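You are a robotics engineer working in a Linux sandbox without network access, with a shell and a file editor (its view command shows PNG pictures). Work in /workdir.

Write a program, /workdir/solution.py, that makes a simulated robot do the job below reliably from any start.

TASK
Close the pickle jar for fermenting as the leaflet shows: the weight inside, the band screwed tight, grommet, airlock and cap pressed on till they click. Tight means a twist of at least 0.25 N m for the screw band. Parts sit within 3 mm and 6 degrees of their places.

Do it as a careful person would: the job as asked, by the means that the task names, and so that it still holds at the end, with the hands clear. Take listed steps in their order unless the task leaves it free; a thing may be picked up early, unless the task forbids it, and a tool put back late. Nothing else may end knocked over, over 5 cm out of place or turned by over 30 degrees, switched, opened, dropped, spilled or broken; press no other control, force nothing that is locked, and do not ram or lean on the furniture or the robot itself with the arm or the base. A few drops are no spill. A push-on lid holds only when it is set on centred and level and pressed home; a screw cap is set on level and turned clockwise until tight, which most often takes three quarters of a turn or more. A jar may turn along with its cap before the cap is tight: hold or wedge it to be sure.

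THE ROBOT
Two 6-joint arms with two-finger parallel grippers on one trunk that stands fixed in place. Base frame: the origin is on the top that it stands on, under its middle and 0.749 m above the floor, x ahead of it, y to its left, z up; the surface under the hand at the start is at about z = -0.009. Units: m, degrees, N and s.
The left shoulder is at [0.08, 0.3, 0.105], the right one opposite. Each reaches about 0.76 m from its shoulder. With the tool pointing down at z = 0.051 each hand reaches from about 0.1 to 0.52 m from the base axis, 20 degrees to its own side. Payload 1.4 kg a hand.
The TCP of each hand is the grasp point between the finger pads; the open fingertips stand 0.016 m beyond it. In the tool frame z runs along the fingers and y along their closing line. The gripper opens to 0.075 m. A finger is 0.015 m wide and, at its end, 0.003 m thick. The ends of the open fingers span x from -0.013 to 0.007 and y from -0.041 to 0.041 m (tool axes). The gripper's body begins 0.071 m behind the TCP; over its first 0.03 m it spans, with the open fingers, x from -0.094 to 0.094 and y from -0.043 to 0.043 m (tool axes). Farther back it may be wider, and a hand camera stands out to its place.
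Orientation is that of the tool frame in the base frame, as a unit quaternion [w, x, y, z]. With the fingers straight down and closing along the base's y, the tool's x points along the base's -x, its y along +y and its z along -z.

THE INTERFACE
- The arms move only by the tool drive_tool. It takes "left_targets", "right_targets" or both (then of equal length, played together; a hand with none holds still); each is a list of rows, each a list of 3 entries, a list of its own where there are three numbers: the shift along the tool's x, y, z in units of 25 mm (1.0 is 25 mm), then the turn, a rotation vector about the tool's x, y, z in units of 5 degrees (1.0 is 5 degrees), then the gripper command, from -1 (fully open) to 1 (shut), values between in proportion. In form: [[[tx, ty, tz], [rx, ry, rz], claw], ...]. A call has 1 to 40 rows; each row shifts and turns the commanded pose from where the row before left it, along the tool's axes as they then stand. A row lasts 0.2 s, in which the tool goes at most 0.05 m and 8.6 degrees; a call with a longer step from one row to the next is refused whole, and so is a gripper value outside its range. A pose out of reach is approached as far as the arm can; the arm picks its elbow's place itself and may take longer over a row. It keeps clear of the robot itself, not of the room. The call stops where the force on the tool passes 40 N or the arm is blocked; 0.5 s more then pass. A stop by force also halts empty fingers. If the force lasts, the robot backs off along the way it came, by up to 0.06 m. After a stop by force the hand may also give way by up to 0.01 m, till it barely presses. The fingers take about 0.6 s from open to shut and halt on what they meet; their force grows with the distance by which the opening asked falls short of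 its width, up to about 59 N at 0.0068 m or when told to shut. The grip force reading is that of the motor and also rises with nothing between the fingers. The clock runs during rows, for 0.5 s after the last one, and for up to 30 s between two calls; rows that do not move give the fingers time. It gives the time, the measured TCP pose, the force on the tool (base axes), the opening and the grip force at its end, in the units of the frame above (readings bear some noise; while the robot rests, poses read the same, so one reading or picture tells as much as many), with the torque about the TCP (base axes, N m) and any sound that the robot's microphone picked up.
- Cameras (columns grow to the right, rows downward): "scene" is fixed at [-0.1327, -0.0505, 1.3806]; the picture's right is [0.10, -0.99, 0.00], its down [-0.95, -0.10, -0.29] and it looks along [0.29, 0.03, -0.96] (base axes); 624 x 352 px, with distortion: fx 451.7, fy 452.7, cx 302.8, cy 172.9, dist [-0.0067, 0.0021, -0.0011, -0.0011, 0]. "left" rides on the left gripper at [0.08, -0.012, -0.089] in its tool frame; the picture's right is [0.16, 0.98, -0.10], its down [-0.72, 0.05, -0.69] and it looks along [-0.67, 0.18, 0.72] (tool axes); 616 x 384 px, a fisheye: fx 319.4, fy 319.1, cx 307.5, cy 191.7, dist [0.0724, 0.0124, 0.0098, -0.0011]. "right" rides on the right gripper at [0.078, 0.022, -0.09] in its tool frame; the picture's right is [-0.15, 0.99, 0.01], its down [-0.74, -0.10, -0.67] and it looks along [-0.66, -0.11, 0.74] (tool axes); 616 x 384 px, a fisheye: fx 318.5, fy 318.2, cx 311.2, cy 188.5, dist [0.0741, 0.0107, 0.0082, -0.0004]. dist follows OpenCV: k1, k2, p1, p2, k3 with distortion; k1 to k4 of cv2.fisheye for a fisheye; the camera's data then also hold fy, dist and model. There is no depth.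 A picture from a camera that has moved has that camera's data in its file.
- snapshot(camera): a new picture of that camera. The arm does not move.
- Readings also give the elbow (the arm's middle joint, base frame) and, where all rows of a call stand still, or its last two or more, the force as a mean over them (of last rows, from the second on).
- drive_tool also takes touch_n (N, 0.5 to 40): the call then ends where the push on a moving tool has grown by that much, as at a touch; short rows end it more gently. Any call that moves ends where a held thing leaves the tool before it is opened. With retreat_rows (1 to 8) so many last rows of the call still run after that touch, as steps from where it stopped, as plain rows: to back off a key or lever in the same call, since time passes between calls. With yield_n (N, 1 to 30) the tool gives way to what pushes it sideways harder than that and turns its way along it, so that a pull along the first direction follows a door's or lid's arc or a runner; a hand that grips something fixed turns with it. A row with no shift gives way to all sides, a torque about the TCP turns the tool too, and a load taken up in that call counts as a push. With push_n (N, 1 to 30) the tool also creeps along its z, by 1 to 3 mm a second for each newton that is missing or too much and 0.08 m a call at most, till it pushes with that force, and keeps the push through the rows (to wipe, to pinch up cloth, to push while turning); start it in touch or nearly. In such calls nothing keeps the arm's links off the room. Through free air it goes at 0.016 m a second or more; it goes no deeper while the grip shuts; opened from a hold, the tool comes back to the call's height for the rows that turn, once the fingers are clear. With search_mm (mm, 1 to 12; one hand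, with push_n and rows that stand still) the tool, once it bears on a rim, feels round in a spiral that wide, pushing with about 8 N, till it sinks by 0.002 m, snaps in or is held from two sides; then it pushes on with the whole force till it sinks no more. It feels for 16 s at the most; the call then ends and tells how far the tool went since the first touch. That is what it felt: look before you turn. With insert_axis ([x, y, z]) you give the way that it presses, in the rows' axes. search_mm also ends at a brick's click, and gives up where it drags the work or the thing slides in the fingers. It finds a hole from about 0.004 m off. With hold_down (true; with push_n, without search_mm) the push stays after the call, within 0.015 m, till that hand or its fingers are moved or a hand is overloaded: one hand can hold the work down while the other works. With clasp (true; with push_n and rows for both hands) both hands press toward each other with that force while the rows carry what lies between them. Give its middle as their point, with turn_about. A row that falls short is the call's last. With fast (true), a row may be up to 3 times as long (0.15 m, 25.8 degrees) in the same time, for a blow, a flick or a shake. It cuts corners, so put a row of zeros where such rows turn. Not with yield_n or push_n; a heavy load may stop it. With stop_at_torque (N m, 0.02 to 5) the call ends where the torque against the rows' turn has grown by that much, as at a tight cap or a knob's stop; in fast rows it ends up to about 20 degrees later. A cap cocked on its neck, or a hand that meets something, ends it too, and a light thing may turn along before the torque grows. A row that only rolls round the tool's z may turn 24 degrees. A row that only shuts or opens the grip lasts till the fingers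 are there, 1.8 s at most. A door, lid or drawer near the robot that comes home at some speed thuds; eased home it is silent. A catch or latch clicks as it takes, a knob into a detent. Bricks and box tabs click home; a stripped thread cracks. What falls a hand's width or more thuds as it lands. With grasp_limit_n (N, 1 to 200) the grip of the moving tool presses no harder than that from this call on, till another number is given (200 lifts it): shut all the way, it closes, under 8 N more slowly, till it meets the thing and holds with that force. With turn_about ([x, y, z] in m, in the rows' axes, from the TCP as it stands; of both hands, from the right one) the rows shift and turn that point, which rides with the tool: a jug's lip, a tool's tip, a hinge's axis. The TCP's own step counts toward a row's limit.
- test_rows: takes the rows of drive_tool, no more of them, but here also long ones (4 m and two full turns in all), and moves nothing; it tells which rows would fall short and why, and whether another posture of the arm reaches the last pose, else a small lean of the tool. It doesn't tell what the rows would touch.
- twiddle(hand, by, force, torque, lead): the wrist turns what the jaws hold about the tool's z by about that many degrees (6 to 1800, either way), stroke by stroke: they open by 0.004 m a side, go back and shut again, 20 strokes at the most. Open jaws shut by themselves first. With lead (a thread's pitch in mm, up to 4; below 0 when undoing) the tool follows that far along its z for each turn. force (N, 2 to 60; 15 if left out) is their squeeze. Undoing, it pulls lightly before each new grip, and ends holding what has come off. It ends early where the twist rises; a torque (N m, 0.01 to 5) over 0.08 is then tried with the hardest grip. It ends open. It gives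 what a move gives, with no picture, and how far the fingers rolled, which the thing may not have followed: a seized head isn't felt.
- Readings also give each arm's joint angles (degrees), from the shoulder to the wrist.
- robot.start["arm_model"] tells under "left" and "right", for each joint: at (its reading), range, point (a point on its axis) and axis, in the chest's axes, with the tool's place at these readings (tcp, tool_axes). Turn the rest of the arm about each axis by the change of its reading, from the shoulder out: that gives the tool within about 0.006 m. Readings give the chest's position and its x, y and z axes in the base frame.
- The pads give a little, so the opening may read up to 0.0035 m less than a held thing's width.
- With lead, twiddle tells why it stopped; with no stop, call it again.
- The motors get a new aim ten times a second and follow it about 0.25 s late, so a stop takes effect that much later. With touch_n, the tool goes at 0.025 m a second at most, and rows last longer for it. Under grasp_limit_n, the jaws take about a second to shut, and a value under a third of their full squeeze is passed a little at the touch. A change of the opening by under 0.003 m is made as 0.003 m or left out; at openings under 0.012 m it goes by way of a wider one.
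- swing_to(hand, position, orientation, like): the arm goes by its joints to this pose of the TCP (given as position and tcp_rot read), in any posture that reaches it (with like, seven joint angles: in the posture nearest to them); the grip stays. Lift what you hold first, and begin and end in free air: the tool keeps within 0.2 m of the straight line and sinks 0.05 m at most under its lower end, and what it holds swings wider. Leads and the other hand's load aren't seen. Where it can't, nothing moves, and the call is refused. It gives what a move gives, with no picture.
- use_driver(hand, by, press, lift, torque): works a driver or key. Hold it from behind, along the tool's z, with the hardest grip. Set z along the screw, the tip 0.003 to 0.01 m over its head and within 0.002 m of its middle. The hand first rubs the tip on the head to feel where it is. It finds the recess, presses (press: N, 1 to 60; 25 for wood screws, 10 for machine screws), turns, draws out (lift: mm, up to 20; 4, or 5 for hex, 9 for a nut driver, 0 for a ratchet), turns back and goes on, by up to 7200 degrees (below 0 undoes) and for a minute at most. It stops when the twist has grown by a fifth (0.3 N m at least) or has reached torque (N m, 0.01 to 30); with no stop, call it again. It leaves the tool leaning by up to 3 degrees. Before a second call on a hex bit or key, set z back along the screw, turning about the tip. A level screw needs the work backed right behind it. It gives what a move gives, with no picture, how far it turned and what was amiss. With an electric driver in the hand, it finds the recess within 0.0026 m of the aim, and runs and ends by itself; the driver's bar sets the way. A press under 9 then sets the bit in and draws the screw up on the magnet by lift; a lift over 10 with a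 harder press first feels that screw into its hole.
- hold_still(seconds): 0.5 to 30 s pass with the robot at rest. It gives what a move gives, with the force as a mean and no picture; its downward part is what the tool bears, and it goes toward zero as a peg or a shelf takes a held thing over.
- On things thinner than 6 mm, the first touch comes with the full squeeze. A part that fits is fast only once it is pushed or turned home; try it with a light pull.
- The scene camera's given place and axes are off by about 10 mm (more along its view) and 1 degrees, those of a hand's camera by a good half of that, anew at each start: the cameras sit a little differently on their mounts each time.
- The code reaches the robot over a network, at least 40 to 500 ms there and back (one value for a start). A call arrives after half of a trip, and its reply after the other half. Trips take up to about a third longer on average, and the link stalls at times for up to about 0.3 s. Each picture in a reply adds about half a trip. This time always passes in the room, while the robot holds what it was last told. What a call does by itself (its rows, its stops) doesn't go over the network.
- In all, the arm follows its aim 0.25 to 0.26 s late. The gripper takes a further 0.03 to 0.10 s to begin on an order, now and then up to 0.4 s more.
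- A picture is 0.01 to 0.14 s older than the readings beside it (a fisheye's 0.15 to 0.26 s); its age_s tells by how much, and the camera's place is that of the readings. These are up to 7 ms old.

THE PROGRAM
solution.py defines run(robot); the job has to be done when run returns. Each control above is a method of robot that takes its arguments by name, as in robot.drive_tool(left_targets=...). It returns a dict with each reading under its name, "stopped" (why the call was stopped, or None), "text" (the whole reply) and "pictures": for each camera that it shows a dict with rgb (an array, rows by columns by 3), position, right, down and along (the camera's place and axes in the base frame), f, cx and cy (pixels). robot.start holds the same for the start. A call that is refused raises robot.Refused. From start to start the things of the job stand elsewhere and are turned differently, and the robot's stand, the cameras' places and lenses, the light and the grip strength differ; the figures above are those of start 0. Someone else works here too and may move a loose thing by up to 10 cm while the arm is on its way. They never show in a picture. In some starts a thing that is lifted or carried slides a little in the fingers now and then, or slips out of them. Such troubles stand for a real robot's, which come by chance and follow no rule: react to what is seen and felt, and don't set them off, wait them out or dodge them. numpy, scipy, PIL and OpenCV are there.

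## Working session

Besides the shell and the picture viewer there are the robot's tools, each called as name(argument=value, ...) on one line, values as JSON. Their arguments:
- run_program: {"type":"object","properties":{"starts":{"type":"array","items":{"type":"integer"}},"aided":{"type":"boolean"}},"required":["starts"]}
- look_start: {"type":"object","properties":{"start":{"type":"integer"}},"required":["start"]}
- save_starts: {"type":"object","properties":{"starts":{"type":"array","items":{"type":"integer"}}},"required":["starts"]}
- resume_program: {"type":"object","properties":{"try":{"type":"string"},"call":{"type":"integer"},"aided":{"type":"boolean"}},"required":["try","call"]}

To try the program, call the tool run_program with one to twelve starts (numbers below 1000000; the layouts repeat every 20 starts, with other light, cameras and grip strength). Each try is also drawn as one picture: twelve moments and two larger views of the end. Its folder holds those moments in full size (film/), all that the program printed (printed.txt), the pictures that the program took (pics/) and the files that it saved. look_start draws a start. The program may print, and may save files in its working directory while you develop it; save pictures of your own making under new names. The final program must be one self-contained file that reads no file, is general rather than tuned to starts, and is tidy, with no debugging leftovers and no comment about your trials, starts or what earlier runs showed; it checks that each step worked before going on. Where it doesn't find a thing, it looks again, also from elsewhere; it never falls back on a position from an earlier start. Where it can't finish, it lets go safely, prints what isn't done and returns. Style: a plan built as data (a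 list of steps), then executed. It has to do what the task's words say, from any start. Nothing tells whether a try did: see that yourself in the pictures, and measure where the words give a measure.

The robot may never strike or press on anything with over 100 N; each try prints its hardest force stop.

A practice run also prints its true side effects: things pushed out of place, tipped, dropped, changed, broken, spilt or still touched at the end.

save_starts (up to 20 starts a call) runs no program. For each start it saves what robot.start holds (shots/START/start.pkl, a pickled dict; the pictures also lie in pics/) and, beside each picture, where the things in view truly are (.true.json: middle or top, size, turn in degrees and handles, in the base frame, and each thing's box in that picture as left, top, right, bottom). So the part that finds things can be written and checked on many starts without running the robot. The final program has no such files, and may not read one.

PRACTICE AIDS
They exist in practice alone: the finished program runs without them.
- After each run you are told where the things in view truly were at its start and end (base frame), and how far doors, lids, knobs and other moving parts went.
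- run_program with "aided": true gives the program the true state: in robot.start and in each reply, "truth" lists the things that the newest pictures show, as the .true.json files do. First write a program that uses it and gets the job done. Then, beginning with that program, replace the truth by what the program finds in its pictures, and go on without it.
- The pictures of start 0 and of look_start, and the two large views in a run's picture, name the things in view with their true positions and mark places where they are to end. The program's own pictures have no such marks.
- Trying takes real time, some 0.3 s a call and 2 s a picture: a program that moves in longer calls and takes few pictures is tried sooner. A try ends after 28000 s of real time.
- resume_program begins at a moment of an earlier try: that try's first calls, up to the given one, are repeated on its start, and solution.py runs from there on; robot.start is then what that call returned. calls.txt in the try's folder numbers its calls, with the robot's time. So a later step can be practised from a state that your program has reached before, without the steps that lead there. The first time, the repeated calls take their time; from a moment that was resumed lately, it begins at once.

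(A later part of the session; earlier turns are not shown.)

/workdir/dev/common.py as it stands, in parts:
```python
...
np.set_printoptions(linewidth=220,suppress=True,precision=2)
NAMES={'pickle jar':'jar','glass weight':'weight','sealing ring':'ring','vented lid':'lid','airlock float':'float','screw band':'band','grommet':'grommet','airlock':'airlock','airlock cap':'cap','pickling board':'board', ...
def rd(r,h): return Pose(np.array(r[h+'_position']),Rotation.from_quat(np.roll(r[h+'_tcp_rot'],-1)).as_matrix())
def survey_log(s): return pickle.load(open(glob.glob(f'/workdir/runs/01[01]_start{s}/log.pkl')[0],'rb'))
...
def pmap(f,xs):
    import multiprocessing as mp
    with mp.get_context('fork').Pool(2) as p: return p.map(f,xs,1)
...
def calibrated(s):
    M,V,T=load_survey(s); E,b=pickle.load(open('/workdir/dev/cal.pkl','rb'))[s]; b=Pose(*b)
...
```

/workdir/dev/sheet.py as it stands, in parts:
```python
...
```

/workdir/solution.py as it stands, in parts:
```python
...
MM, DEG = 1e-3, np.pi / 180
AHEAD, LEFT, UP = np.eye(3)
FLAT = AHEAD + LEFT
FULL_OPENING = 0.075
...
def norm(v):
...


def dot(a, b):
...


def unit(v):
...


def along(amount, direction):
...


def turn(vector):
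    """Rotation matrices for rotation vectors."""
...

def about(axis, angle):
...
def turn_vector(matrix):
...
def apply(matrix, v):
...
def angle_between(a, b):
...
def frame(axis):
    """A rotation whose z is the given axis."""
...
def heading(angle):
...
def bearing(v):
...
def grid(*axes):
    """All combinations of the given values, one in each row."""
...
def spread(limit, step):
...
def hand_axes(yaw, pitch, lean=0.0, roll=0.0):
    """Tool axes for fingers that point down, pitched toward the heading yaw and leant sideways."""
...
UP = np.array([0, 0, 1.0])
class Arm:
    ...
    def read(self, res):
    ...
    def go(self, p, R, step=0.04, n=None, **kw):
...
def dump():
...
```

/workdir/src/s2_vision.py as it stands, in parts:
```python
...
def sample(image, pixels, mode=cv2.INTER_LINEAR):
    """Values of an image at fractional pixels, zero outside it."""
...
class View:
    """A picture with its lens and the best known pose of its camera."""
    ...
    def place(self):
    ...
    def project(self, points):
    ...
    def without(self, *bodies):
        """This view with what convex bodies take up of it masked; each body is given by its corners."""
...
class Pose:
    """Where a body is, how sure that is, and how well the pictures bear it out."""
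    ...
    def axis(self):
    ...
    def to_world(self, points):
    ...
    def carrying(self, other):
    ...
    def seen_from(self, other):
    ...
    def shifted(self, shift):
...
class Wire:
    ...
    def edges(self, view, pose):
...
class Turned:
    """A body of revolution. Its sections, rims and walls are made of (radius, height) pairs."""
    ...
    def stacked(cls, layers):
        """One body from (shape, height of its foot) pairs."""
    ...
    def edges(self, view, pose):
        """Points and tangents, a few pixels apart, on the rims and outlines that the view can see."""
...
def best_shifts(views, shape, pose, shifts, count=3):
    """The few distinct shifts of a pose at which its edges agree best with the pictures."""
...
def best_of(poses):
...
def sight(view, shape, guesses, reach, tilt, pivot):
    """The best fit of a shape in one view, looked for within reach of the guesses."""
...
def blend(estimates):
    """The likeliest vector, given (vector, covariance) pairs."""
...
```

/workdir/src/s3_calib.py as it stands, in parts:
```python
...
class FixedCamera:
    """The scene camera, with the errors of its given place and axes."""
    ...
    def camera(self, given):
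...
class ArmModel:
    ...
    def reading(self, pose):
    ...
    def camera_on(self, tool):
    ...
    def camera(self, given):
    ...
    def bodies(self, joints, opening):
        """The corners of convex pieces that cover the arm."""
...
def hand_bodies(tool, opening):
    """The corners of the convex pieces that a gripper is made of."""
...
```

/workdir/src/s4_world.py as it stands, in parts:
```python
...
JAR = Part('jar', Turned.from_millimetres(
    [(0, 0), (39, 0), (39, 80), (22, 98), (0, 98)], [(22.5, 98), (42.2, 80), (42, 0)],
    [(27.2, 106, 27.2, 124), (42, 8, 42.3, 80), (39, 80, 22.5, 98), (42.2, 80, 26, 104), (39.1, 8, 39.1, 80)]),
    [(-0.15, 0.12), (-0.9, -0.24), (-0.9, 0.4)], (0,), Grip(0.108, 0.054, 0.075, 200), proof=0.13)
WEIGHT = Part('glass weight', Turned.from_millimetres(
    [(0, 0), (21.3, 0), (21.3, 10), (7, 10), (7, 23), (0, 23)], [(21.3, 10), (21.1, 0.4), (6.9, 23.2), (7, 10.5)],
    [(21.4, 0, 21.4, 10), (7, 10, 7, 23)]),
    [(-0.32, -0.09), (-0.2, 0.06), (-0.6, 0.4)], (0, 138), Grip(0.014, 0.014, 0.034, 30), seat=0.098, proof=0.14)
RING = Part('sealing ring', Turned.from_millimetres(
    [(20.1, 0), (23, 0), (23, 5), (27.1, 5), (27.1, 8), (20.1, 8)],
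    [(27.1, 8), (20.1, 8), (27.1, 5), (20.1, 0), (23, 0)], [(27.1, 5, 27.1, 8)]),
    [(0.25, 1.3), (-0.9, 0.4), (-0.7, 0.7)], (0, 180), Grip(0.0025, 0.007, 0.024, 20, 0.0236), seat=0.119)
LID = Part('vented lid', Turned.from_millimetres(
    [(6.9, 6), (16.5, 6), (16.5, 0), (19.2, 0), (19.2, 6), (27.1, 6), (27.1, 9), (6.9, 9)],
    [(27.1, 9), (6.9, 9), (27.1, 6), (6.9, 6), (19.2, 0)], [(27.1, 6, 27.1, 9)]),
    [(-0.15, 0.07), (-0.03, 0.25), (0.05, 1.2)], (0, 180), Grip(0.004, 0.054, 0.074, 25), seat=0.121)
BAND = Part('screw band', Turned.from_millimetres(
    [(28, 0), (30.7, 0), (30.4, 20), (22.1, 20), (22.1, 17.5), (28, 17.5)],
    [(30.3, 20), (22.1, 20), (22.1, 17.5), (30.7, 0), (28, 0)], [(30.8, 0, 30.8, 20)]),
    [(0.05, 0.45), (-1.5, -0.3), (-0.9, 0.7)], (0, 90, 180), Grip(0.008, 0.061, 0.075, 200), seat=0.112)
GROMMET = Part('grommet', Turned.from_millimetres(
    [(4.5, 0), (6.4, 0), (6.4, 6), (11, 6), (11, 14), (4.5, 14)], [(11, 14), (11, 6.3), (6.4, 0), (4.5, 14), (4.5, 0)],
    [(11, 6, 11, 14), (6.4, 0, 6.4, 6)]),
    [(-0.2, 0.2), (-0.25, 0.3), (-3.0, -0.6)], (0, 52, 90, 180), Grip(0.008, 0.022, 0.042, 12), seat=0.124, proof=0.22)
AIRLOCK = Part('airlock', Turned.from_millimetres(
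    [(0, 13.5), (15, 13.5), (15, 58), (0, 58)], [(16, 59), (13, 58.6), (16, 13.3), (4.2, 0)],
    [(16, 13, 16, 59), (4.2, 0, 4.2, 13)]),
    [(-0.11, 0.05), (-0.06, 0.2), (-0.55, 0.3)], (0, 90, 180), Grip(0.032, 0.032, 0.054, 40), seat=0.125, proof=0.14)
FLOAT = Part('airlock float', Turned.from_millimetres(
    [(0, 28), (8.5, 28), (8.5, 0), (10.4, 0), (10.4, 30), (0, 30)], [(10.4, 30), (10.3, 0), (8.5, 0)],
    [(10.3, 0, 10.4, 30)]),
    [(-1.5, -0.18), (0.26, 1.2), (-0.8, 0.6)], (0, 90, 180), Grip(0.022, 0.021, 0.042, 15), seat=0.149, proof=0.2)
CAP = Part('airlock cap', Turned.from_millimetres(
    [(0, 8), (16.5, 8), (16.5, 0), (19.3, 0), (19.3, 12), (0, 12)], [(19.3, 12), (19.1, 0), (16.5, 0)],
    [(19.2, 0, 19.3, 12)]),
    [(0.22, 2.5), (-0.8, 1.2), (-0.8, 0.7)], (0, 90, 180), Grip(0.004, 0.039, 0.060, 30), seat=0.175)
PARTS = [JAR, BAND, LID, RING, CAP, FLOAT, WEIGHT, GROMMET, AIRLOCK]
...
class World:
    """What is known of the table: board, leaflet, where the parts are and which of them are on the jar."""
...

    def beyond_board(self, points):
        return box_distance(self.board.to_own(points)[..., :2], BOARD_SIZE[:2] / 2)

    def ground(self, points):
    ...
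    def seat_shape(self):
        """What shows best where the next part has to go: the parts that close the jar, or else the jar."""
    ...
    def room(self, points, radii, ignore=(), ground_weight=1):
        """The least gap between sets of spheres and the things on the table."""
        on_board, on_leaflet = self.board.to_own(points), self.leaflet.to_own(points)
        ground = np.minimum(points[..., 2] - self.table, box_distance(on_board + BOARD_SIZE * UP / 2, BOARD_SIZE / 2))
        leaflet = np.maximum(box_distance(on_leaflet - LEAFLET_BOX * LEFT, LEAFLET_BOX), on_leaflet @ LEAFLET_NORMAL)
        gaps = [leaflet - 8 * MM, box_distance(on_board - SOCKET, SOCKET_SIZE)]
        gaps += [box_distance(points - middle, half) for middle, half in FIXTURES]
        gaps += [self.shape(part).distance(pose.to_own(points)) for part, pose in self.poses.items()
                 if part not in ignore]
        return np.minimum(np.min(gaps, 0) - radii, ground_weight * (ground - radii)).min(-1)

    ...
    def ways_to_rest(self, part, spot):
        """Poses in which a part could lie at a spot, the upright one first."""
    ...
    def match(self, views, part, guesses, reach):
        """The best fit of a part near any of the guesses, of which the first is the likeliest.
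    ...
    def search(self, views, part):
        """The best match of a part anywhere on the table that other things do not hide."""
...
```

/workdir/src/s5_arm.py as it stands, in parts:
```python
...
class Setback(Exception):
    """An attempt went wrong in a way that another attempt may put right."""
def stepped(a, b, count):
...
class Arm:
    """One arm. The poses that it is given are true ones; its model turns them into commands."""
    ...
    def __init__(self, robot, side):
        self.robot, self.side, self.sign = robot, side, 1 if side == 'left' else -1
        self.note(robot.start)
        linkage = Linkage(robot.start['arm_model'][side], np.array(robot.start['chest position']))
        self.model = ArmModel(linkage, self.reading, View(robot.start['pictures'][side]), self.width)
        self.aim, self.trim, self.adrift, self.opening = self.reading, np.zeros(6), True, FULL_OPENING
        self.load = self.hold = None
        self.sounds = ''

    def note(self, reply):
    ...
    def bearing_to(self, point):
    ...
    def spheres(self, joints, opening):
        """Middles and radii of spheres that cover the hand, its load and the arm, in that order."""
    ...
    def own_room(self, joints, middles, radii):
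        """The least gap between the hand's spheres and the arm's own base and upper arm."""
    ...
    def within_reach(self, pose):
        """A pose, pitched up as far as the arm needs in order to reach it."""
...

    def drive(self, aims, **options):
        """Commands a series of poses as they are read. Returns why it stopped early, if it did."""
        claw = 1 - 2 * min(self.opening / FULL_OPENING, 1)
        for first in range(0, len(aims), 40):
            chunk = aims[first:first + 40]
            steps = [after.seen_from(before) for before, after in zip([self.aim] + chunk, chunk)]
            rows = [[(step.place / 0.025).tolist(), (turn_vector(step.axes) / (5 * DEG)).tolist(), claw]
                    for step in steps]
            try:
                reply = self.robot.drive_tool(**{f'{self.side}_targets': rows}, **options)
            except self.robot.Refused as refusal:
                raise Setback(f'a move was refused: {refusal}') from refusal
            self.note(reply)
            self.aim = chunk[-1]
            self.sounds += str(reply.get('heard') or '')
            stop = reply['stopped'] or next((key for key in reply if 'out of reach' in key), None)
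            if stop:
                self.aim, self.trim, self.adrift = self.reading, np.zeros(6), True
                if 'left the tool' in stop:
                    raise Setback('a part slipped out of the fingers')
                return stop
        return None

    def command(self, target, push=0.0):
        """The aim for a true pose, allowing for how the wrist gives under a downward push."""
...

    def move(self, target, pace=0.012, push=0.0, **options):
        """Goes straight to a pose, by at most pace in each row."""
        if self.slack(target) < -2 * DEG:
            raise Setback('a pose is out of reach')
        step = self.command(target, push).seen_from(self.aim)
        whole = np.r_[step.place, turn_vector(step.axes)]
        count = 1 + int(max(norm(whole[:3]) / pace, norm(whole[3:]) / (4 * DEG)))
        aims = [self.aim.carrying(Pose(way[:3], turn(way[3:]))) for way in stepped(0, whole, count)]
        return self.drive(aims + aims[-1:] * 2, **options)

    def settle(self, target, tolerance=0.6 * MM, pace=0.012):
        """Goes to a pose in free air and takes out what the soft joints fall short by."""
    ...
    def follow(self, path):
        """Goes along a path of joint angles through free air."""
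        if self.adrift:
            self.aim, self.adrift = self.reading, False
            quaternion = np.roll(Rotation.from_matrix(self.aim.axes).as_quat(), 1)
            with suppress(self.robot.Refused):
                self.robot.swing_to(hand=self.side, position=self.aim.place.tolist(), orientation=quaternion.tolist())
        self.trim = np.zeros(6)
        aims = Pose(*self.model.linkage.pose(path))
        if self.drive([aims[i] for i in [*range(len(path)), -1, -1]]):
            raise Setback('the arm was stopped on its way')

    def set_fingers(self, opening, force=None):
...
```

```bash
cd /workdir && cat > src/s6_cell.py <<'E'


# ---------------------------------------------------------------- planning and looking

# Joint angles of the left arm in degrees; the right arm mirrors them.
PARKED = (45, 114, -88, 9, 0, 0)
SURVEY = [(28, 106, -85, 0, -42, -83), (-15, 106, -85, 0, -42, -83), (-15, 110, -87, -7, 0, 0),
          (-52, 112, -88, -2, 0, 0), (-62, 106, -85, 0, 42, 83)]
FINGERTIP = np.array([-1, 0, 16]) * MM
YAWS = np.arange(-180, 180, 7.5) * DEG


def upright(place):
    return Pose(place, np.eye(3))


class Workcell:
    """Both arms and the scene camera, with the moves and looks that every skill is made of."""

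    def __init__(self, robot):
        self.robot, self.scene_camera, self.world = robot, FixedCamera(), None
        self.arms = [Arm(robot, 'left'), Arm(robot, 'right')]

    def other(self, arm):
        return self.arms[arm is self.arms[0]]

    def look(self, arm=None):
        """A view from an arm's camera, or from the scene camera."""
        view = arm.look() if arm else View(self.robot.snapshot(camera='scene')['pictures']['scene'], self.scene_camera)
        view.arms = [body for each in self.arms
                     for body in each.model.bodies(each.joints, each.width)[:2 if each is arm else None]]
        return view

    def room(self, arm, joints, opening=None, ignore=(), ground_weight=1, berth=0.01):
        """The least gap that an arm leaves at each of several postures."""
        middles, radii = arm.spheres(joints, arm.width if opening is None else opening)
        other = self.other(arm)
        others, other_radii = other.spheres(other.joints, other.width)
        between = [((cdist(points, others) - other_radii).min(1) - radii).min() - berth for points in middles]
        return np.min([self.world.room(middles, radii, ignore, ground_weight),
                       arm.own_room(joints, middles, radii), between], 0)

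    def route(self, arm, goal):
        """The lowest path of joint angles to a goal that keeps clear of everything, or None."""
        ends = np.array([arm.joints, goal])
        if not self.world:
            return arm.path(ends)
        wanted, best, best_room = min(0.015, self.room(arm, ends).min() - MM), None, -np.inf
        for height, reach in [(-1, 1), *product(np.arange(0.08, 0.37, 0.035), (1, 0.26, 0.2))]:
            raised = [arm.raised(joints, height, 1) for joints in ends]
            drawn_in = [arm.raised(joints, height, reach) for joints in ends]
            path = arm.path([ends[0], raised[0], *drawn_in, raised[1], ends[1]])
            room = self.room(arm, path).min()
            if room > wanted:
                return path
            if room > best_room:
                best, best_room = path, room
        return best if best_room > min(3 * MM, wanted - 2 * MM) else None

    def travel(self, arm, goal):
        path = self.route(arm, goal)
        if self.world and (path is None or self.room(arm, goal[None]) < self.room(arm, goal[None], berth=-1).clip(max=0.02)):
            self.park(self.other(arm))
            path = self.route(arm, goal)
        if path is None:
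            raise Setback('there is no free way for the arm')
        arm.follow(path)

    def park(self, arm):
        goal = arm.posture(PARKED)
        if abs(goal - arm.joints).max() > 5 * DEG:
            path = self.route(arm, goal)
            if path is None:
                raise Setback('there is no free way to park the arm')
            arm.follow(path)

    def best_posture(self, arm, tools, costs, rate):
        """The index and the cost of the best of an array of tool poses; rate gives more costs for those in reach."""
        joints = arm.model.joints(tools)
        slack = arm.model.linkage.slack(joints)
        costs = costs + abs(joints[:, 4]) + 0.7 * abs(joints[:, 5]) + 3 * np.maximum(0, 8 * DEG - slack)
        usable = np.flatnonzero((slack > 2 * DEG) & np.isfinite(costs))
        if not len(usable):
            return 0, np.inf
        costs = costs[usable] + rate(tools[usable], joints[usable])
        return usable[costs.argmin()], costs.min()

    def watch(self, arm, point, beside=None):
        """Aims an empty hand's camera at a point between its open fingers, across the view of the other hand."""
        yaws, pitches, distances = grid(YAWS[::2], np.arange(-5, 40, 8) * DEG, np.arange(0.19, 0.36, 0.03)).T
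        axes, eye = hand_axes(yaws, pitches), arm.model.mount.place
        rays = apply(axes, unit(0.03 * UP - eye))
        tools = Pose(point - along(distances, rays) - apply(axes, eye), axes)
        other = self.other(arm)
        costs = 20 * distances
        if beside:
            costs += 4 * dot(rays, unit(point - other.model.camera_on(other.tool).place)) ** 2
        others, radii = other.spheres(other.joints, other.width)

        def rate(poses, joints):
            lines = point + along(np.arange(0.04, 0.18, 0.02)[:, None], unit(poses.place + apply(poses.axes, eye) - point))
            hidden = (cdist(lines.reshape(-1, 3), others) - radii).reshape(len(lines), len(joints), -1).min((0, 2))
            hidden = np.minimum(hidden, self.world.room(np.swapaxes(lines[1:], 0, 1), 0))
            cramped = self.room(arm, joints, FULL_OPENING, berth=0.025) < 0.012
            return np.where(cramped, np.inf, 150 * np.maximum(0, 0.02 - hidden) + 0.2 * abs(joints - arm.joints).sum(1))

        index, cost = self.best_posture(arm, tools, costs, rate)
        if np.isfinite(cost):
            arm.opening = FULL_OPENING
            self.travel(arm, arm.model.joints(tools[index]))
        return np.isfinite(cost)

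    def survey(self):
        """Looks over the table from many places, calibrates the arms and finds the parts."""
        for arm in self.arms:
            arm.opening = 0.0
            arm.follow(arm.path([arm.joints, arm.raised(arm.joints, 0.2, 1), arm.raised(arm.joints, 0.27, 0.22),
                                 arm.posture(PARKED)]))
        views = [self.look()]
        for arm in self.arms:
            for posture in SURVEY:
                self.travel(arm, arm.posture(posture))
                views.append(self.look(arm))
            self.park(arm)
        self.world = World(views)
        for part in PARTS:
            self.world.note(part, self.world.search(views, part))

    def find(self, part):
        """Looks for a part, first from where the cameras are and then from elsewhere."""
        self.world.poses.pop(part, None)
        views = [self.look(arm) for arm in (None, *self.arms)]
        if self.world.note(part, self.world.search(views, part), 1.5):
            return
        for arm in self.arms:
            if not arm.load:
                arm.opening = 0.0
                for posture in SURVEY:
                    with suppress(Setback):
                        self.travel(arm, arm.posture(posture))
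                        views.append(self.look(arm))
                self.park(arm)
                if self.world.note(part, self.world.search(views, part), 1.5):
                    return
        if not self.world.note(part, self.world.search(views, part)):
            raise Setback(f'the {part.name} is nowhere to be seen')

    # ------------------------------------------------------------ taking and setting down

    def choose_grip(self, arm, part, pitch_costs, near=0.0):
        """The best tool pose for taking a part, and its cost. Pitches count from the part's axis."""
        pose, grip = self.world.poses[part], part.grip
        yaws, choice = grid(YAWS, range(len(pitch_costs))).T
        pitches, costs = np.reshape(pitch_costs, (-1, 2))[choice.astype(int)].T
        axes = hand_axes(yaws, pitches)
        tools = Pose(pose.place, frame(pose.axis)).carrying(
            Pose(grip.tip * UP - apply(axes, FINGERTIP + arm.sign * grip.offset * LEFT), axes))

        def rate(poses, joints):
            backed = arm.model.joints(poses.shifted(-0.025 * poses.axis))
            room = np.minimum(*(self.room(arm, each, grip.opening, [part], 8) for each in (joints, backed)))
            return np.where(room < MM, np.inf, 300 * np.maximum(0, 0.012 - room) + near * abs(joints - arm.joints).sum(1))

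        index, cost = self.best_posture(arm, tools, costs, rate)
        return cost + 4 * abs(norm((pose.place - arm.model.linkage.base) * FLAT) - 0.3), tools[index]

    def take(self, part, pitch_costs):
        """Picks a part up with the arm that is best placed for it, and returns that arm."""
        world, grip = self.world, part.grip
        offers = {arm: self.choose_grip(arm, part, pitch_costs(arm)) for arm in self.arms if not arm.load}
        arm = min(offers, key=lambda each: offers[each][0])
        cost, tool = offers[arm]
        for _ in range(3):
            if not np.isfinite(cost):
                return None
            arm.opening = grip.opening
            self.travel(arm, arm.model.joints(arm.within_reach(tool.shifted(-0.045 * tool.axis))))
            pose = world.poses.pop(part)
            guesses = world.ways_to_rest(part, pose.at(part.shape.middle)) + [pose]
            if not world.note(part, world.match([self.look(arm)], part, guesses, 0.014)):
                raise Setback(f'the {part.name} is not where it was')
            planned, (cost, tool) = tool, self.choose_grip(arm, part, pitch_costs(arm), near=2)
            if np.isfinite(cost) and norm(turn_vector(tool.seen_from(planned).axes)) < 20 * DEG:
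                break
        else:
            raise Setback(f'the pictures do not agree on how the {part.name} lies')
        arm.settle(tool.shifted(-0.008 * tool.axis), 1.5 * MM)
        arm.settle(tool, MM, pace=4 * MM)
        hold = world.poses.pop(part).seen_from(arm.tool)
        arm.set_fingers(0.0, grip.force)
        if not 0.5 * grip.width < arm.width < grip.width + 0.01:
            raise Setback(f'the fingers did not close on the {part.name}')
        arm.load, arm.hold = part, hold.shifted((arm.sign * grip.offset - hold.at(grip.tip)[1]) * LEFT)
        arm.move(arm.within_reach(tool.shifted(0.016 * UP)), pace=5 * MM)
        arm.move(arm.within_reach(tool.shifted(0.035 * UP)))
        self.check_hold(arm)
        return arm

    def check_hold(self, arm, view=None):
        """Sees how the part sits between the fingers."""
        part, tool = arm.load, arm.tool
        swings = turn(grid(spread(12, 12) if part.grip.offset else [0], spread(16, 8), [0]) * DEG)
        guesses = [arm.held] + [tool.carrying(arm.hold.turned(each, FINGERTIP)) for each in swings]
        seen = sight(view or self.look(arm), part.shape, guesses, 6 * MM, 4 * DEG, part.grip.tip)
        if seen.support > part.proof:
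            arm.hold = seen.seen_from(tool)

    def lower(self, arm, target, force, beyond):
        """Goes down to a pose, or a little beyond it, till a force or a click ends that. Returns the height left."""
        height, push, friction, arm.sounds = (arm.tool.place - target.place)[2], 0.0, None, ''
        while push < force and 'snap' not in arm.sounds and (arm.tool.place - target.place)[2] > -beyond:
            height -= 2 * MM if friction is None or height < 0.012 or push > 3 else 4 * MM
            aim = target.shifted(height * UP)
            if arm.move(aim, push=push):
                break
            friction = arm.force[2] if friction is None else friction
            push = max(0.0, arm.force[2] - friction)
            if push < 3:
                arm.trim += 0.6 * (arm.model.joints(arm.tool.shifted((aim.place - arm.tool.place) * FLAT)) - arm.joints)
        return (arm.tool.place - target.place)[2]

    def let_go(self, arm, target):
        """Eases off any push, opens the fingers and draws the hand back. Notes where the part was left."""
        part, rest = arm.load, target.shifted((arm.tool.place - target.place) * UP)
        self.world.poses[part] = arm.held
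        arm.move(rest)
        arm.load = None
        arm.set_fingers(part.grip.width + 0.009)
        arm.move(arm.within_reach(rest.shifted(0.016 * UP)), pace=6 * MM)
        arm.move(arm.within_reach(rest.shifted(0.016 * UP - 0.03 * rest.axis)))

    def holding_at(self, arm, pose):
        """The tool pose, facing away from the arm's base, that holds its load at a pose."""
        tool = Pose(pose.place, frame(pose.axis)).carrying(upright(np.zeros(3)).seen_from(arm.hold))
        yaw = arm.bearing_to(pose.place) + np.pi / 2 - bearing(tool.axes[:, 1])
        return tool.turned(about(pose.axis, yaw), pose.place)

    def free_spot(self, part, stay=0.0):
        """A level place, clear of other things, that both arms reach well; None if the part's own is nearly as good."""
        world = self.world
        spots = grid(np.arange(0.17, 0.42, 0.01), spread(0.2, 0.01), [0])
        if stay:
            spots = np.vstack([spots, world.poses[part].place * FLAT])
        spots[:, 2] = world.ground(spots)
        room = world.room(spots[:, None] + along([0.005, 0.03, 0.1], UP), part.shape.radius, [part], -np.inf)
        costs = (np.max([norm(spots - arm.model.linkage.base) for arm in self.arms], 0)
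                 + 1.5 * np.maximum(0, 0.07 - room) + (room < 0.015)
                 + (abs(world.beyond_board(spots)) < part.shape.radius + 6 * MM))
        costs[-1] -= stay
        return None if stay and costs.argmin() == len(spots) - 1 else spots[costs.argmin()]

    def set_down(self, arm, spot):
        target = self.holding_at(arm, upright(spot))
        self.travel(arm, arm.model.joints(arm.within_reach(target.shifted(0.03 * UP))))
        arm.settle(target.shifted(8 * MM * UP), 2 * MM)
        self.lower(arm, target, 10 if arm.load is JAR else 5, 8 * MM)
        self.let_go(arm, target)
E
cat > src/s7_job.py <<'E'


# ---------------------------------------------------------------- the skills of the job

class Job(Workcell):
    """The steps of closing the jar. Each one ends by checking its result, and raises a Setback if that is wrong."""

    def pitch_costs(self, arm, part, foot):
        """Pitches of the hand on a part, with their costs, given that its foot has to be held at a place."""
        pitches = np.arange(10, 42, 2) * DEG
        axes = hand_axes(arm.bearing_to(foot), pitches)
        slack = arm.slack(Pose(foot + part.grip.tip * UP - apply(axes, FINGERTIP), axes))
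        return np.stack([pitches, np.where(slack > 4 * DEG, 8 * pitches, np.inf)], 1)

    def fetch(self, part, foot):
        """Gets a part into a hand, in a grip in which its foot can be brought to a place."""
        arm = next((arm for arm in self.arms if arm.load is part), None)
        if arm:
            return arm
        if part not in self.world.poses:
            self.find(part)
        arm = self.take(part, lambda each: self.pitch_costs(each, part, foot))
        if not arm:
            raise Setback(f'there is no way to grip the {part.name}')
        return arm

    def station_jar(self, step):
        """Stands the jar level and clear of other things, where both arms can work on it."""
        if JAR not in self.world.poses:
            self.find(JAR)
        level = angle_between(self.world.poses[JAR].axis, UP) < 4 * DEG
        spot = self.free_spot(JAR, stay=0.03 * level)
        if spot is not None:
            self.set_down(self.fetch(JAR, spot + 0.03 * UP), spot)

    def locate_jar(self, views, reach):
        """Updates the jar's place from views in which the hands and their loads are masked."""
        shape = self.world.seat_shape()
        known = upright(self.world.poses[JAR].at(shape.height) - shape.height * UP)
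        shifts = grid(spread(reach, MM), spread(reach, MM), spread(2 * MM, 2 * MM))
        seen = best_of(fit(views, shape, start, 2 * MM, 0.3 * DEG, (3, 2, 2), shape.height)
                       for start in [known] + best_shifts(views, shape, known, shifts))
        if not self.world.note(JAR, seen):
            del self.world.poses[JAR]
            raise Setback('the jar is not where it was')

    def compare(self, arm, watched):
        """Measures where the held part is against its seat, by both hands' cameras, and returns the offset."""
        part, shape, jar = arm.load, self.world.seat_shape(), self.world.poses[JAR]
        gaps, tilts = [(arm.held.place - jar.at(shape.height), np.eye(3) * (3 * MM) ** 2)], [(np.zeros(3), np.eye(3) * (3 * DEG) ** 2)]
        for each in [arm, self.other(arm)][:1 + watched]:
            view = self.look(each).without(*hand_bodies(arm.tool, arm.width))
            seat = sight(view.without(arm.held.to_world(part.shape.hull)), shape, [jar], 6 * MM, 0.4 * DEG, shape.height)
            error = (seat.at(shape.height) - jar.at(shape.height)) * (each is not arm)
            held = sight(view, part.shape, [arm.held.shifted(error)], 4 * MM, 3 * DEG, 0.0)
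            if held.support > part.proof:
                tilts.append((np.cross(arm.held.axis, held.axis), held.doubt[3:, 3:]))
                if seat.support > JAR.proof:
                    gaps.append((held.place - seat.at(shape.height), (held.doubt + seat.doubt)[:3, :3]))
                if each is arm:
                    arm.hold = Pose(held.place, arm.held.axes).seen_from(arm.tool)
        if len(gaps) == 1:
            raise Setback(f'the {part.name} and its seat cannot be made out')
        arm.hold = arm.held.turned(turn(blend(tilts)), arm.held.place).seen_from(arm.tool)
        self.world.poses[JAR] = upright(arm.held.place - blend(gaps) - shape.height * UP)
        return blend(gaps)

    def over_seat(self, arm, height):
        return self.holding_at(arm, upright(self.world.poses[JAR].at(arm.load.seat + height)))

    def present(self, step):
        """Fetches a step's part and holds it level and centred just over its seat. Returns the arm."""
        part, world = step.part, self.world
        if JAR not in world.poses:
            self.find(JAR)
        arm = self.fetch(part, world.poses[JAR].at(part.seat + step.entry + 6 * MM))
        self.travel(arm, arm.model.joints(arm.within_reach(self.over_seat(arm, step.entry + 0.025))))
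        view = self.look(arm)
        self.check_hold(arm, view)
        self.locate_jar([view.without(arm.held.to_world(part.shape.hull))], 0.015)
        arm.move(arm.within_reach(self.over_seat(arm, step.entry + 0.012)))
        watched = self.watch(self.other(arm), world.poses[JAR].at(part.seat + step.entry), beside=arm)
        for _ in range(3):
            arm.settle(self.over_seat(arm, step.entry + 5 * MM))
            if norm(self.compare(arm, watched) * FLAT) < MM and angle_between(arm.held.axis, UP) < 2 * DEG:
                break
        return arm

    def inspect(self, part):
        """Checks by both hands' cameras that a part sits in its place on the jar."""
        world, jar = self.world, self.world.poses[JAR]
        layer, below = Turned.stacked([(part.shape, part.seat)]), world.seat_shape()
        sections = layer.sections + below.sections
        layer, below = (Turned(sections, shape.rims, shape.walls) for shape in (layer, below))
        gaps, tilts = [], []
        for arm in sorted(self.arms, key=lambda each: norm(each.tool.place - jar.at(layer.height))):
            if self.watch(arm, jar.at(layer.height)):
                view = self.look(arm)
                seen = sight(view, layer, [jar], 6 * MM, 3 * DEG, layer.middle)
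                seat = fit([view], below, upright(seen.at(layer.middle) - layer.middle * UP), 2 * MM, 0.4 * DEG, pivot=layer.middle)
                if seen.support > part.proof:
                    gaps.append((seen.at(layer.middle) - seat.at(layer.middle), (seen.doubt + seat.doubt)[:3, :3]))
                    tilts.append((np.cross(UP, seen.axis), seen.doubt[3:, 3:]))
        if not gaps or norm(blend(gaps)) > 3 * MM or norm(blend(tilts)) > 5 * DEG:
            raise Setback(f'the {part.name} does not sit in its place')
        world.poses.pop(part, None)
        world.fitted.append(part)

    def lay_in(self, step):
        arm = self.present(step)
        target = self.over_seat(arm, step.release)
        if self.lower(arm, target, 6, 0.0) > 2.5 * MM:
            raise Setback(f'the {step.part.name} caught on the way in')
        self.let_go(arm, target)
        self.inspect(step.part)

    def press_in(self, step):
        arm = self.present(step)
        target = self.over_seat(arm, 0.0)
        self.lower(arm, target, 6, 3 * MM)
        if 'snap' not in arm.sounds:
            arm.set_fingers(0.0, 60)
            self.lower(arm, target, 30, 6 * MM)
        if 'snap' not in arm.sounds:
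            raise Setback(f'the {step.part.name} did not click')
        self.let_go(arm, target)
        self.inspect(step.part)

    def screw_on(self, step):
        arm = self.present(step)
        target = self.over_seat(arm, step.release)
        if self.lower(arm, target, 6, 3 * MM) > 2.5 * MM:
            raise Setback('the band caught on the way down')
        self.park(self.other(arm))
        band, turned = arm.held, 0.0
        pitch = angle_between(arm.tool.axis, -UP)
        for stroke in range(16):
            centre = band.place + BAND.grip.tip * UP
            yaws = spread(50, 5) * DEG
            axes = hand_axes(arm.bearing_to(centre) + yaws, pitch)
            tools = Pose(centre - apply(axes, FINGERTIP), axes)
            fine = (arm.slack(tools) > 3 * DEG) & (self.room(arm, arm.model.joints(tools), FULL_OPENING, [JAR]) > 5 * MM)
            yaws, tools = yaws[fine], tools[fine]
            if stroke:
                arm.drive([arm.command(tools[i]) for i in range(len(yaws))])
                arm.settle(tools[-1], MM)
                arm.set_fingers(0.0, 200)
                target = tools[-1]
            angle = yaws[-1] * bool(stroke) - yaws[0]
            stop = self.twist(arm, target, centre, angle, 22 if stroke else 8)
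            arm.load = None
            arm.set_fingers(FULL_OPENING)
            before, band = band, sight(self.look(arm), BAND.shape, [upright(band.place)], 6 * MM, 2 * DEG, 0.02)
            turned += angle
            if stop:
                break
        arm.move(arm.within_reach(arm.tool.shifted(0.03 * UP)))
        self.world.poses[JAR] = upright(band.place - BAND.seat * UP)
        self.inspect(BAND)

    def twist(self, arm, start, centre, angle, push):
        """Presses the held band down and turns it clockwise. Tells whether it came tight."""
        depth = 0.0
        while arm.force[2] < push and depth < 0.025:
            depth += np.clip((push + 2 - arm.force[2]) / 3000, MM, 6 * MM)
            arm.move(start.shifted(-depth * UP), push=min(push, 2000 * depth))
        turns = stepped(0, angle, int(angle / (3 * DEG)) + 1)
        aims = [arm.command(start.turned(about(UP, -each), centre).shifted(-(depth + THREAD_LEAD * each) * UP), push)
                for each in turns]
        stop = arm.drive(aims + aims[-1:], stop_at_torque=0.35)
        arm.move(arm.tool)
        return stop

    def recover(self):
        """Draws both hands back from whatever they were doing."""
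        for arm in self.arms:
            if arm.load and arm.width < 0.4 * arm.load.grip.width:
                arm.load = None
            with suppress(Setback):
                if not arm.load and arm.opening < arm.width - 2 * MM:
                    arm.set_fingers(arm.width + 0.012)
                if self.room(arm, arm.joints[None]) < 0.01:
                    arm.move(arm.within_reach(arm.tool.shifted(0.035 * UP)))


THREAD_LEAD = 3.8 * MM / (2 * np.pi)
ATTEMPTS = 3


@dataclass(frozen=True)
class Step:
    """entry and release are heights over the part's seat: where it clears what it goes into, and where it is let go."""
    words: str
    skill: object
    part: Part
    entry: float = 0.0
    release: float = 0.0


PLAN = [
    Step('stand the jar where both hands reach it', Job.station_jar, JAR),
    Step('lay the weight into the jar', Job.lay_in, WEIGHT, entry=0.026),
    Step('lay the sealing ring on the rim', Job.lay_in, RING, entry=0.005, release=0.001),
    Step('lay the lid on the ring', Job.lay_in, LID, entry=0.006, release=0.001),
    Step('screw the band tight', Job.screw_on, BAND, entry=0.018, release=0.007),
    Step('press the grommet into the lid', Job.press_in, GROMMET, entry=0.006),
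    Step('press the airlock into the grommet', Job.press_in, AIRLOCK, entry=0.013),
    Step('put the float into the airlock', Job.lay_in, FLOAT, entry=0.035, release=0.017),
    Step('press the cap on the airlock', Job.press_in, CAP, entry=0.009),
]


def carry_out(job, step):
    for _ in range(ATTEMPTS):
        try:
            step.skill(job, step)
            return True
        except Setback as setback:
            print(f'Setback: {setback}.')
            job.recover()
    return False


def run(robot):
    job = Job(robot)
    job.survey()
    for number, step in enumerate(PLAN):
        if not carry_out(job, step):
            print('Not done:', '; '.join(each.words for each in PLAN[number:]))
            break
    for arm in job.arms:
        with suppress(Setback):
            job.park(arm)
E
python - <<'E'
s=open('/workdir/src/s5_arm.py').read()
s=s.replace('''    def drive(self''','''    def posture(self, degrees):
        return np.radians(degrees) * [self.sign, 1, 1, 1, self.sign, self.sign]

    def raised(self, joints, height, reach):
        """A posture like the given one, with the tool at least that high and at most that far out."""
        tool = self.model.pose(joints)
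        out = (tool.place - self.model.linkage.base) * FLAT
        shift = max(0, height - tool.place[2]) * UP - max(0, norm(out) - reach) * heading(joints[0])
        tool = self.within_reach(tool.shifted(shift))
        return self.model.joints(tool) if shift.any() and self.slack(tool) > 0 else joints

    def path(self, postures):
        """Joint angles, one set for each row, that lead through the postures."""
        rows = []
        for a, b in zip(postures, postures[1:]):
            places, axes = self.model.linkage.pose(np.array([a] + stepped(a, b, 10)))
            turns = norm(turn_vector(np.swapaxes(axes[:-1], 1, 2) @ axes[1:]))
            count = 10 * max(norm(np.diff(places, axis=0)).max() / 0.025, turns.max() / (7 * DEG))
            rows += stepped(a, b, int(count + 0.99))
        return np.array(rows or postures[-1:])

    def drive(self''')
s=s.replace('''        if self.drive([aims[i] for i in [*range(len(path)), -1, -1]]):''','''        if self.drive(self.line_to(aims[0], 0.04) + [aims[i] for i in [*range(1, len(path)), -1, -1]]):''')
a=s.index("        step = self.command(target, push)"); b=s.index("        return self.drive(aims + aims[-1:] * 2")
s=s[:a]+"        aims = self.line_to(self.command(target, push), pace)\n"+s[b:]
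s=s.replace('''    def move(self''','''    def line_to(self, aim, pace):
        step = aim.seen_from(self.aim)
        whole = np.r_[step.place, turn_vector(step.axes)]
        count = 1 + int(max(norm(whole[:3]) / pace, norm(whole[3:]) / (5 * DEG)))
        return [self.aim.carrying(Pose(way[:3], turn(way[3:]))) for way in stepped(0, whole, count)]

    def move(self''')
open('/workdir/src/s5_arm.py','w').write(s)
s=open('/workdir/src/s4_world.py').read()
s=s.replace('''    def beyond_board''','''    def note(self, part, pose, strictness=1.0):
        """Keeps a pose of a part if the pictures bear it out, and tells whether they do."""
        if pose.support > strictness * part.proof:
            self.poses[part] = pose
        return self.poses.get(part) is pose

    def beyond_board''')
s=s.replace("return np.minimum(np.min(gaps, 0) - radii, ground_weight * (ground - radii)).min(-1)","return np.minimum(np.min(gaps, 0) - radii, ground_weight * (ground - radii) if ground_weight else 1).min(-1)")
open('/workdir/src/s4_world.py','w').write(s)
s=open('/workdir/src/s6_cell.py').read()
s=s.replace("[part], -np.inf)","[part], 0)").replace("arm.width if opening is None else opening","max(arm.width, arm.opening) if opening is None else opening")
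open('/workdir/src/s6_cell.py','w').write(s)
E
cat > dev/debug.py <<'E'


# ================= development instrumentation
import pickle as _pk, traceback as _tb, time as _tm, sys as _sys
_N = {'jar': 'pickle jar'}
class _D: log = []; rec = []; truth = {}; n = 0; crops = []; depth = 0; job = None; t = 0; last = {}
def _L(*a): _D.log.append(f'{_D.n:4d} ' + ' ' * _D.depth + ' '.join(str(x) for x in a))
def _f(v, k=1e3, d=1): return '(' + ' '.join(f'{x * k:.{d}f}' for x in np.ravel(v)) + ')'
def _rel(part):
    t, j = _D.truth.get(_N.get(part.name, part.name)), _D.truth.get('pickle jar')
    if not t or not j: return ''
    if part is JAR or norm(np.array(t['centre'][:2]) - j['centre'][:2]) > .04: return f"T{_f(t['centre'], d=0)} t{t['tilt']}"
    return f"T{_f(np.r_[np.array(t['centre'][:2]) - j['centre'][:2], t['centre'][2] - t['size'][2] / 2 - j['foot_top_z'][0] - part.seat], d=0)} t{t['tilt']}" + (f" y{t['yaw']:.0f}/{j['yaw']:.0f}" if part is BAND else '') + (f" JT{j['tilt']}" if j['tilt'] else '')
class _Robot:
    def __init__(self, r):
        self.r, self.start, self.Refused = r, r.start, r.Refused; self.keep('start', {}, r.start)
    def keep(self, name, kw, res):
        _D.truth.update({t['name']: t for t in res.get('truth', [])}); _D.t = res.get('time_s', _D.t); _D.last = res
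        _D.rec.append((name, kw, {k: ({c: {a: b for a, b in p.items() if a != 'rgb'} for c, p in v.items()} if k == 'pictures' else v) for k, v in res.items() if k != 'text'}))
    def __getattr__(self, name):
        def call(**kw):
            _D.n += 1
            if _D.n > _MAXCALLS: raise KeyboardInterrupt('call budget')
            try: res = getattr(self.r, name)(**kw)
            except self.Refused as e: _L('REFUSED', name, e); _D.rec.append((name, kw, str(e))); raise
            self.keep(name, kw, res)
            extra = {k: v for k, v in res.items() if not (k.startswith(('left_', 'right_', 'chest')) or 'allow' in k or k in ('text', 'truth', 'pictures', 'time_s', 'taken')) and v}
            if extra: _L('!', name, extra)
            return {k: v for k, v in res.items() if k != 'truth'}
        return call
def _crop(view, shape, pose, label, size=220):
    P = shape.edges(view, pose)[0]
    if not len(P): return
    U = view.project(P); u = (U.max(0) + U.min(0)) / 2; k = size / (np.ptp(U, axis=0).max() + 24)
    M = np.array([[-k, 0, size / 2 + k * u[0]], [0, -k, size / 2 + k * u[1]]])
    im = cv2.warpAffine(view.image, M, (size, size), flags=cv2.INTER_CUBIC)
    im = (255 * (im / max(np.percentile(im, 99.5), 1)).clip(0, 1) ** 0.7).astype(np.uint8)
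    for p, c in zip(U @ M[:, :2].T + M[:, 2], sample(view.clear, U)):
        if c > .5: cv2.circle(im, tuple((p * 16).astype(int)), 6, (0, 0, 255), -1, cv2.LINE_AA, 4)
    for col, w in (((0, 0, 0), 3), ((0, 255, 0), 1)): cv2.putText(im, f'{_D.n} {label} {pose.support:.2f}', (2, 12), 0, .42, col, w)
    _D.crops.append((_D.n, label, cv2.imencode('.jpg', im[..., ::-1])[1]))
def _wrap(owner, name, before=None, after=None):
    ns = globals()
    if not (name in ns if owner is None else hasattr(owner, name)): return
    f = ns[name] if owner is None else getattr(owner, name)
    def g(*a, **k):
        if before: _L(before(*a, **k))
        _D.depth += bool(before); caller = _sys._getframe(1).f_code.co_name
        try: r = f(*a, **k)
        finally: _D.depth -= bool(before)
        _D.caller = caller
        if after:
            m = after(r, *a, **k)
            if m: _L(m)
        return r
    if owner is None: ns[name] = g
    else: setattr(owner, name, g)
def _tilt(p): return f'{angle_between(p.axis, UP) / DEG:.1f}'
def _drive(r, a, aims, **k):
    part = a.load or getattr(_D, 'part', None); mine = ''
    w = _D.job.world
    if a.load and w and JAR in w.poses and a.load is not JAR and norm((a.held.place - w.poses[JAR].place) * FLAT) < .04:
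        mine = f'me{_f(a.held.at(part.shape.middle) - w.poses[JAR].at(part.seat + part.shape.middle))} t{_tilt(a.held)}'
    return f"{a.side[0]} n{len(aims)} {_f(a.tool.place, d=0)} e{_f(a.reading.place - a.aim.place)} F{_f(a.force, 1, 0)} Mz{a.moment[2]:.2f} w{a.width * 1e3:.1f} {mine} {_rel(part) if part else ''}"
_wrap(Arm, 'drive', None, _drive)
def _sight(r, view, shape, guesses, reach, tilt, pivot):
    side = [a.side[0] for a in _D.job.arms if a.model is view.source]
    _crop(view, shape, r, f'{_D.caller[:9]} {side[0] if side else "s"}')
    return f'sight {_D.caller} {side} r{shape.radius * 1e3:.0f} s{r.support:.2f} d{_f(r.at(pivot) - guesses[0].at(pivot))} ax{_f(r.axis[:2], 1 / DEG)} sd{_f(np.sqrt(np.diag(r.doubt)[:3]))}'
_wrap(None, 'sight', None, _sight)
def _match(r, w, views, part, guesses, reach):
    if len(views) == 1: _crop(views[0], w.shape(part), r, 'match')
_wrap(World, 'match', None, _match)
_wrap(World, 'note', None, lambda r, w, part, pose, *a: f'note {part.name} {r} s{pose.support:.2f} {_f(pose.at(part.shape.middle), d=0)} t{_tilt(pose)} {_rel(part)}')
_wrap(Job, 'choose_grip', None, lambda r, j, arm, part, *a, **k: f'grip {arm.side} cost {r[0]:.1f} q{_f(arm.model.joints(r[1]), 1 / DEG, 0)} pitch {angle_between(r[1].axis, -j.world.poses[part].axis) / DEG:.0f}')
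_wrap(Job, 'compare', None, lambda r, j, arm, *a: f'COMPARE {arm.load.name} gap{_f(r)} mid{_f(arm.held.at(arm.load.shape.middle) - j.world.poses[JAR].at(arm.load.seat + arm.load.shape.middle))} t{_tilt(arm.held)} {_rel(arm.load)}')
_wrap(Job, 'watch', None, lambda r, j, arm, point, **k: f'watch {arm.side} {r} q{_f(arm.joints, 1 / DEG, 0)} d{norm(arm.model.camera_on(arm.tool).place - point):.2f}')
_wrap(Job, 'lower', lambda j, arm, t, *a, **k: f'lower {a}', lambda r, j, arm, *a, **k: f'LOWERED {r * 1e3:.1f} {_rel(arm.load)}')
_wrap(None, 'blend', None, lambda r, e: f'blend {_f(r)} of ' + ' '.join(_f(v) for v, _ in e) if _D.caller == 'inspect' else None)
for _n in ('take', 'find', 'let_go', 'set_down', 'present', 'twist', 'recover', 'hand_over', 'rearrange'): _wrap(Job, _n, lambda *a, _n=_n, **k: _n)
_wrap(Job, 'inspect', lambda j, p, *a: f'INSPECT {p.name} {_rel(p)}')
def _step(job, step): _D.part = step.part; return f'=== {step.words} t={_D.t}'
_wrap(None, 'carry_out', _step)
_wrap(Job, 'survey', lambda j: setattr(_D, 'job', j) or 'survey')
_print, _run = print, run
def print(*a): _L('PRINT', *a); _print(_D.n, *a)
_MAXCALLS = 1500
def run(robot):
    t0 = _tm.process_time()
    try: _run(_Robot(robot))
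    except BaseException: _L(_tb.format_exc()); _print(_tb.format_exc()[-300:])
    finally:
        _L('END', f't={_D.t} cpu={_tm.process_time() - t0:.0f}', *[f'{p.name.split()[-1][:4]}:{_rel(p)[1:]}' for p in PARTS])
        open('log.txt', 'w').write('\n'.join(_D.log)); _pk.dump(_D.rec, open('rec.pkl', 'wb')); _pk.dump(_D.crops, open('crops.pkl', 'wb'))
E
cat > build.sh <<'E'
#!/bin/sh
cd /workdir; cat src/s[0-9]_*.py > solution.py; [ "$1" = final ] || cat dev/debug.py $1 >> solution.py; python -c "import ast;ast.parse(open('solution.py').read())"; wc -l solution.py
E
chmod +x build.sh; ./build.sh; cd dev; cat > t_plan.py <<'E'
exec(open('common.py').read())
class Fake:
    class Refused(Exception): pass
def world(s):
    global calibrate,spot_board
    M,V,T,b,G=calibrated(s); calibrate=lambda v,x:b; spot_board=lambda v:0; V=V[:11]
    W=World(V)
    for p in PARTS: W.note(p,W.search(V,p))
    return [(x.place,x.axes) for x in [W.board,W.leaflet]+[W.poses[p] for p in PARTS]]
def job(s):
    r=Fake(); r.start=survey_log(s)[0]; J=Job(r); E=pickle.load(open('cal.pkl','rb'))[s][0]
    for a in J.arms: a.model.errors=E[a.side]; a.reading=Pose(*a.model.linkage.pose(a.posture(PARKED)))
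    W=J.world=World.__new__(World); W.board,W.leaflet,*P=[Pose(*x) for x in pickle.load(open('worlds.pkl','rb'))[s]]; W.table=W.board.place[2]-.015; W.poses=dict(zip(PARTS,P)); W.fitted=[]
    return J
def one(s):
    J=job(s); W=J.world; t0=time.time()
    spot=J.free_spot(JAR,.03*(angle_between(W.poses[JAR].axis,UP)<.07)); out=f'{s} {(W.poses[JAR].place[:2]*100).round()}->{spot if spot is None else (spot[:2]*100).round()} '
    for st in PLAN:
        p=st.part
        if p is JAR and spot is None: continue
        ft=spot+.03*UP if p is JAR else W.poses[JAR].at(p.seat+st.entry+.006)
        c,tool,a=min(((*J.choose_grip(a,p,J.pitch_costs(a,p,ft)),a) for a in J.arms),key=lambda x:x[0])
        if np.isfinite(c):
            q=a.model.joints(tool); ok=J.route(a,a.model.joints(a.within_reach(tool.shifted(-.045*tool.axis)))) is not None
            out+=f"{p.name.split()[-1][:2]}:{a.side[0]}{angle_between(tool.axis,-W.poses[p].axis)/DEG:.0f}"+(f'/r{q[5]/DEG:.0f}' if abs(q[5])>.5 else '')+('' if ok else '!ROUTE')+' '
        else: out+=f"{p.name.split()[-1][:2]}:NONE "
        if p is JAR: W.poses[JAR]=upright(spot)
        else: del W.poses[p]; W.fitted.append(p)
    print(out,'%.0fs'%(time.time()-t0),flush=True)
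if __name__=='__main__':
    if not os.path.exists('worlds.pkl'): pickle.dump(pmap(world,range(20)),open('worlds.pkl','wb'))
    J=job(0); print(J.arms[0].reading.place)
    pmap(one,range(20))
E
python t_plan.py 2>&1 | tail -30
```

```text
1659 solution.py
[0.23 0.47 0.23]
0 [30. 16.]->[ 34. -13.] ja:l24 we:NONE ri:NONE li:l24 ba:l26 gr:r40 ai:r10 fl:r16 ca:r18/r-33  2s
1 [31. 10.]->[25.  3.] ja:l10 we:l10 ri:l10 li:l10 ba:l10 gr:r10 ai:l14 fl:r22 ca:r20  3s
2 [35.  4.]->[17.  2.] ja:l10 we:l10 ri:NONE li:l10 ba:l34 gr:r10/r-41 ai:r10 fl:r18 ca:NONE  3s
3 [20. 13.]->[31.  3.] ja:l10 we:l10/r-70 ri:NONE li:l10 ba:l10/r60 gr:l10/r52 ai:r16 fl:r24 ca:r20  3s
4 [15.  6.]->[17.  0.] ja:l10 we:l10 ri:l10/r-38 li:r10 ba:l10 gr:l10 ai:r12 fl:NONE ca:r16  3s
5 [34.  7.]->[31.  0.] ja:l10 we:l12 ri:NONE li:NONE ba:l12 gr:r18 ai:r16/r-57 fl:l24/r71 ca:r20  3s
6 [41.  5.]->[39.  2.] ja:l18 we:l20 ri:r16 li:l18 ba:l20/r61 gr:r18 ai:r22 fl:r28 ca:NONE  3s
7 [41. 19.]->[22.  2.] ja:l10 we:l10/r32 ri:l10/r-41 li:NONE ba:r24 gr:l10 ai:l12 fl:r22 ca:r18/r83  3s
9 [18. 18.]->[24. 11.] ja:l10 we:l10 ri:NONE li:l10/r80 ba:l10 gr:l10 ai:r22 fl:r28/r37 ca:r24/r-99  3s
8 [ 30. -18.]->[ 17. -10.] ja:r10 we:l10 ri:l10 li:r10 ba:l10 gr:l10 ai:r10 fl:r14 ca:r10/r94  3s
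10 [22.  4.]->None we:l10 ri:NONE li:l10 ba:l10 gr:r20 ai:l10/r-29 fl:l18 ca:NONE  3s
11 [ 23. -18.]->[26.  8.] ja:r16 we:l10/r41 ri:l10 li:l10/r-74 ba:l10 gr:l10 ai:l14 fl:l22/r-36 ca:NONE  3s
12 [30. -9.]->[31.  0.] ja:r14 we:l10 ri:NONE li:NONE ba:l10 gr:l12 ai:r20 fl:l22 ca:NONE  3s
13 [28. 16.]->[26. -2.] ja:l10 we:l22 ri:NONE li:r18/r52 ba:l10 gr:l10 ai:l18/r78 fl:r18 ca:r14/r73  3s
14 [28.  7.]->[31.  1.] ja:l10 we:r14 ri:NONE li:l10/r-106 ba:l12/r-40 gr:r10 ai:r16 fl:r22 ca:r18  3s
15 [ 27. -15.]->[17. 10.] ja:r10 we:l10 ri:r10 li:l10 ba:l10 gr:r12 ai:r16 fl:r22 ca:r20/r106  3s
17 [28. -4.]->None we:r10/r-66 ri:NONE li:NONE ba:l14/r-40 gr:r10 ai:r12 fl:r18/r-110 ca:r14  2s
16 [40.  4.]->[17.  1.] ja:l12 we:r22/r-95 ri:NONE li:l10 ba:l10 gr:r10 ai:r14 fl:l20 ca:NONE  3s
18 [44. 13.]->[ 24. -11.] ja:l18 we:l20 ri:NONE li:r10 ba:l20 gr:r10 ai:r10 fl:r18 ca:NONE  3s
19 [20. -5.]->None we:l10 ri:l10 li:l10 ba:l10 gr:l10 ai:r14 fl:l22 ca:r18/r-61  2s
```

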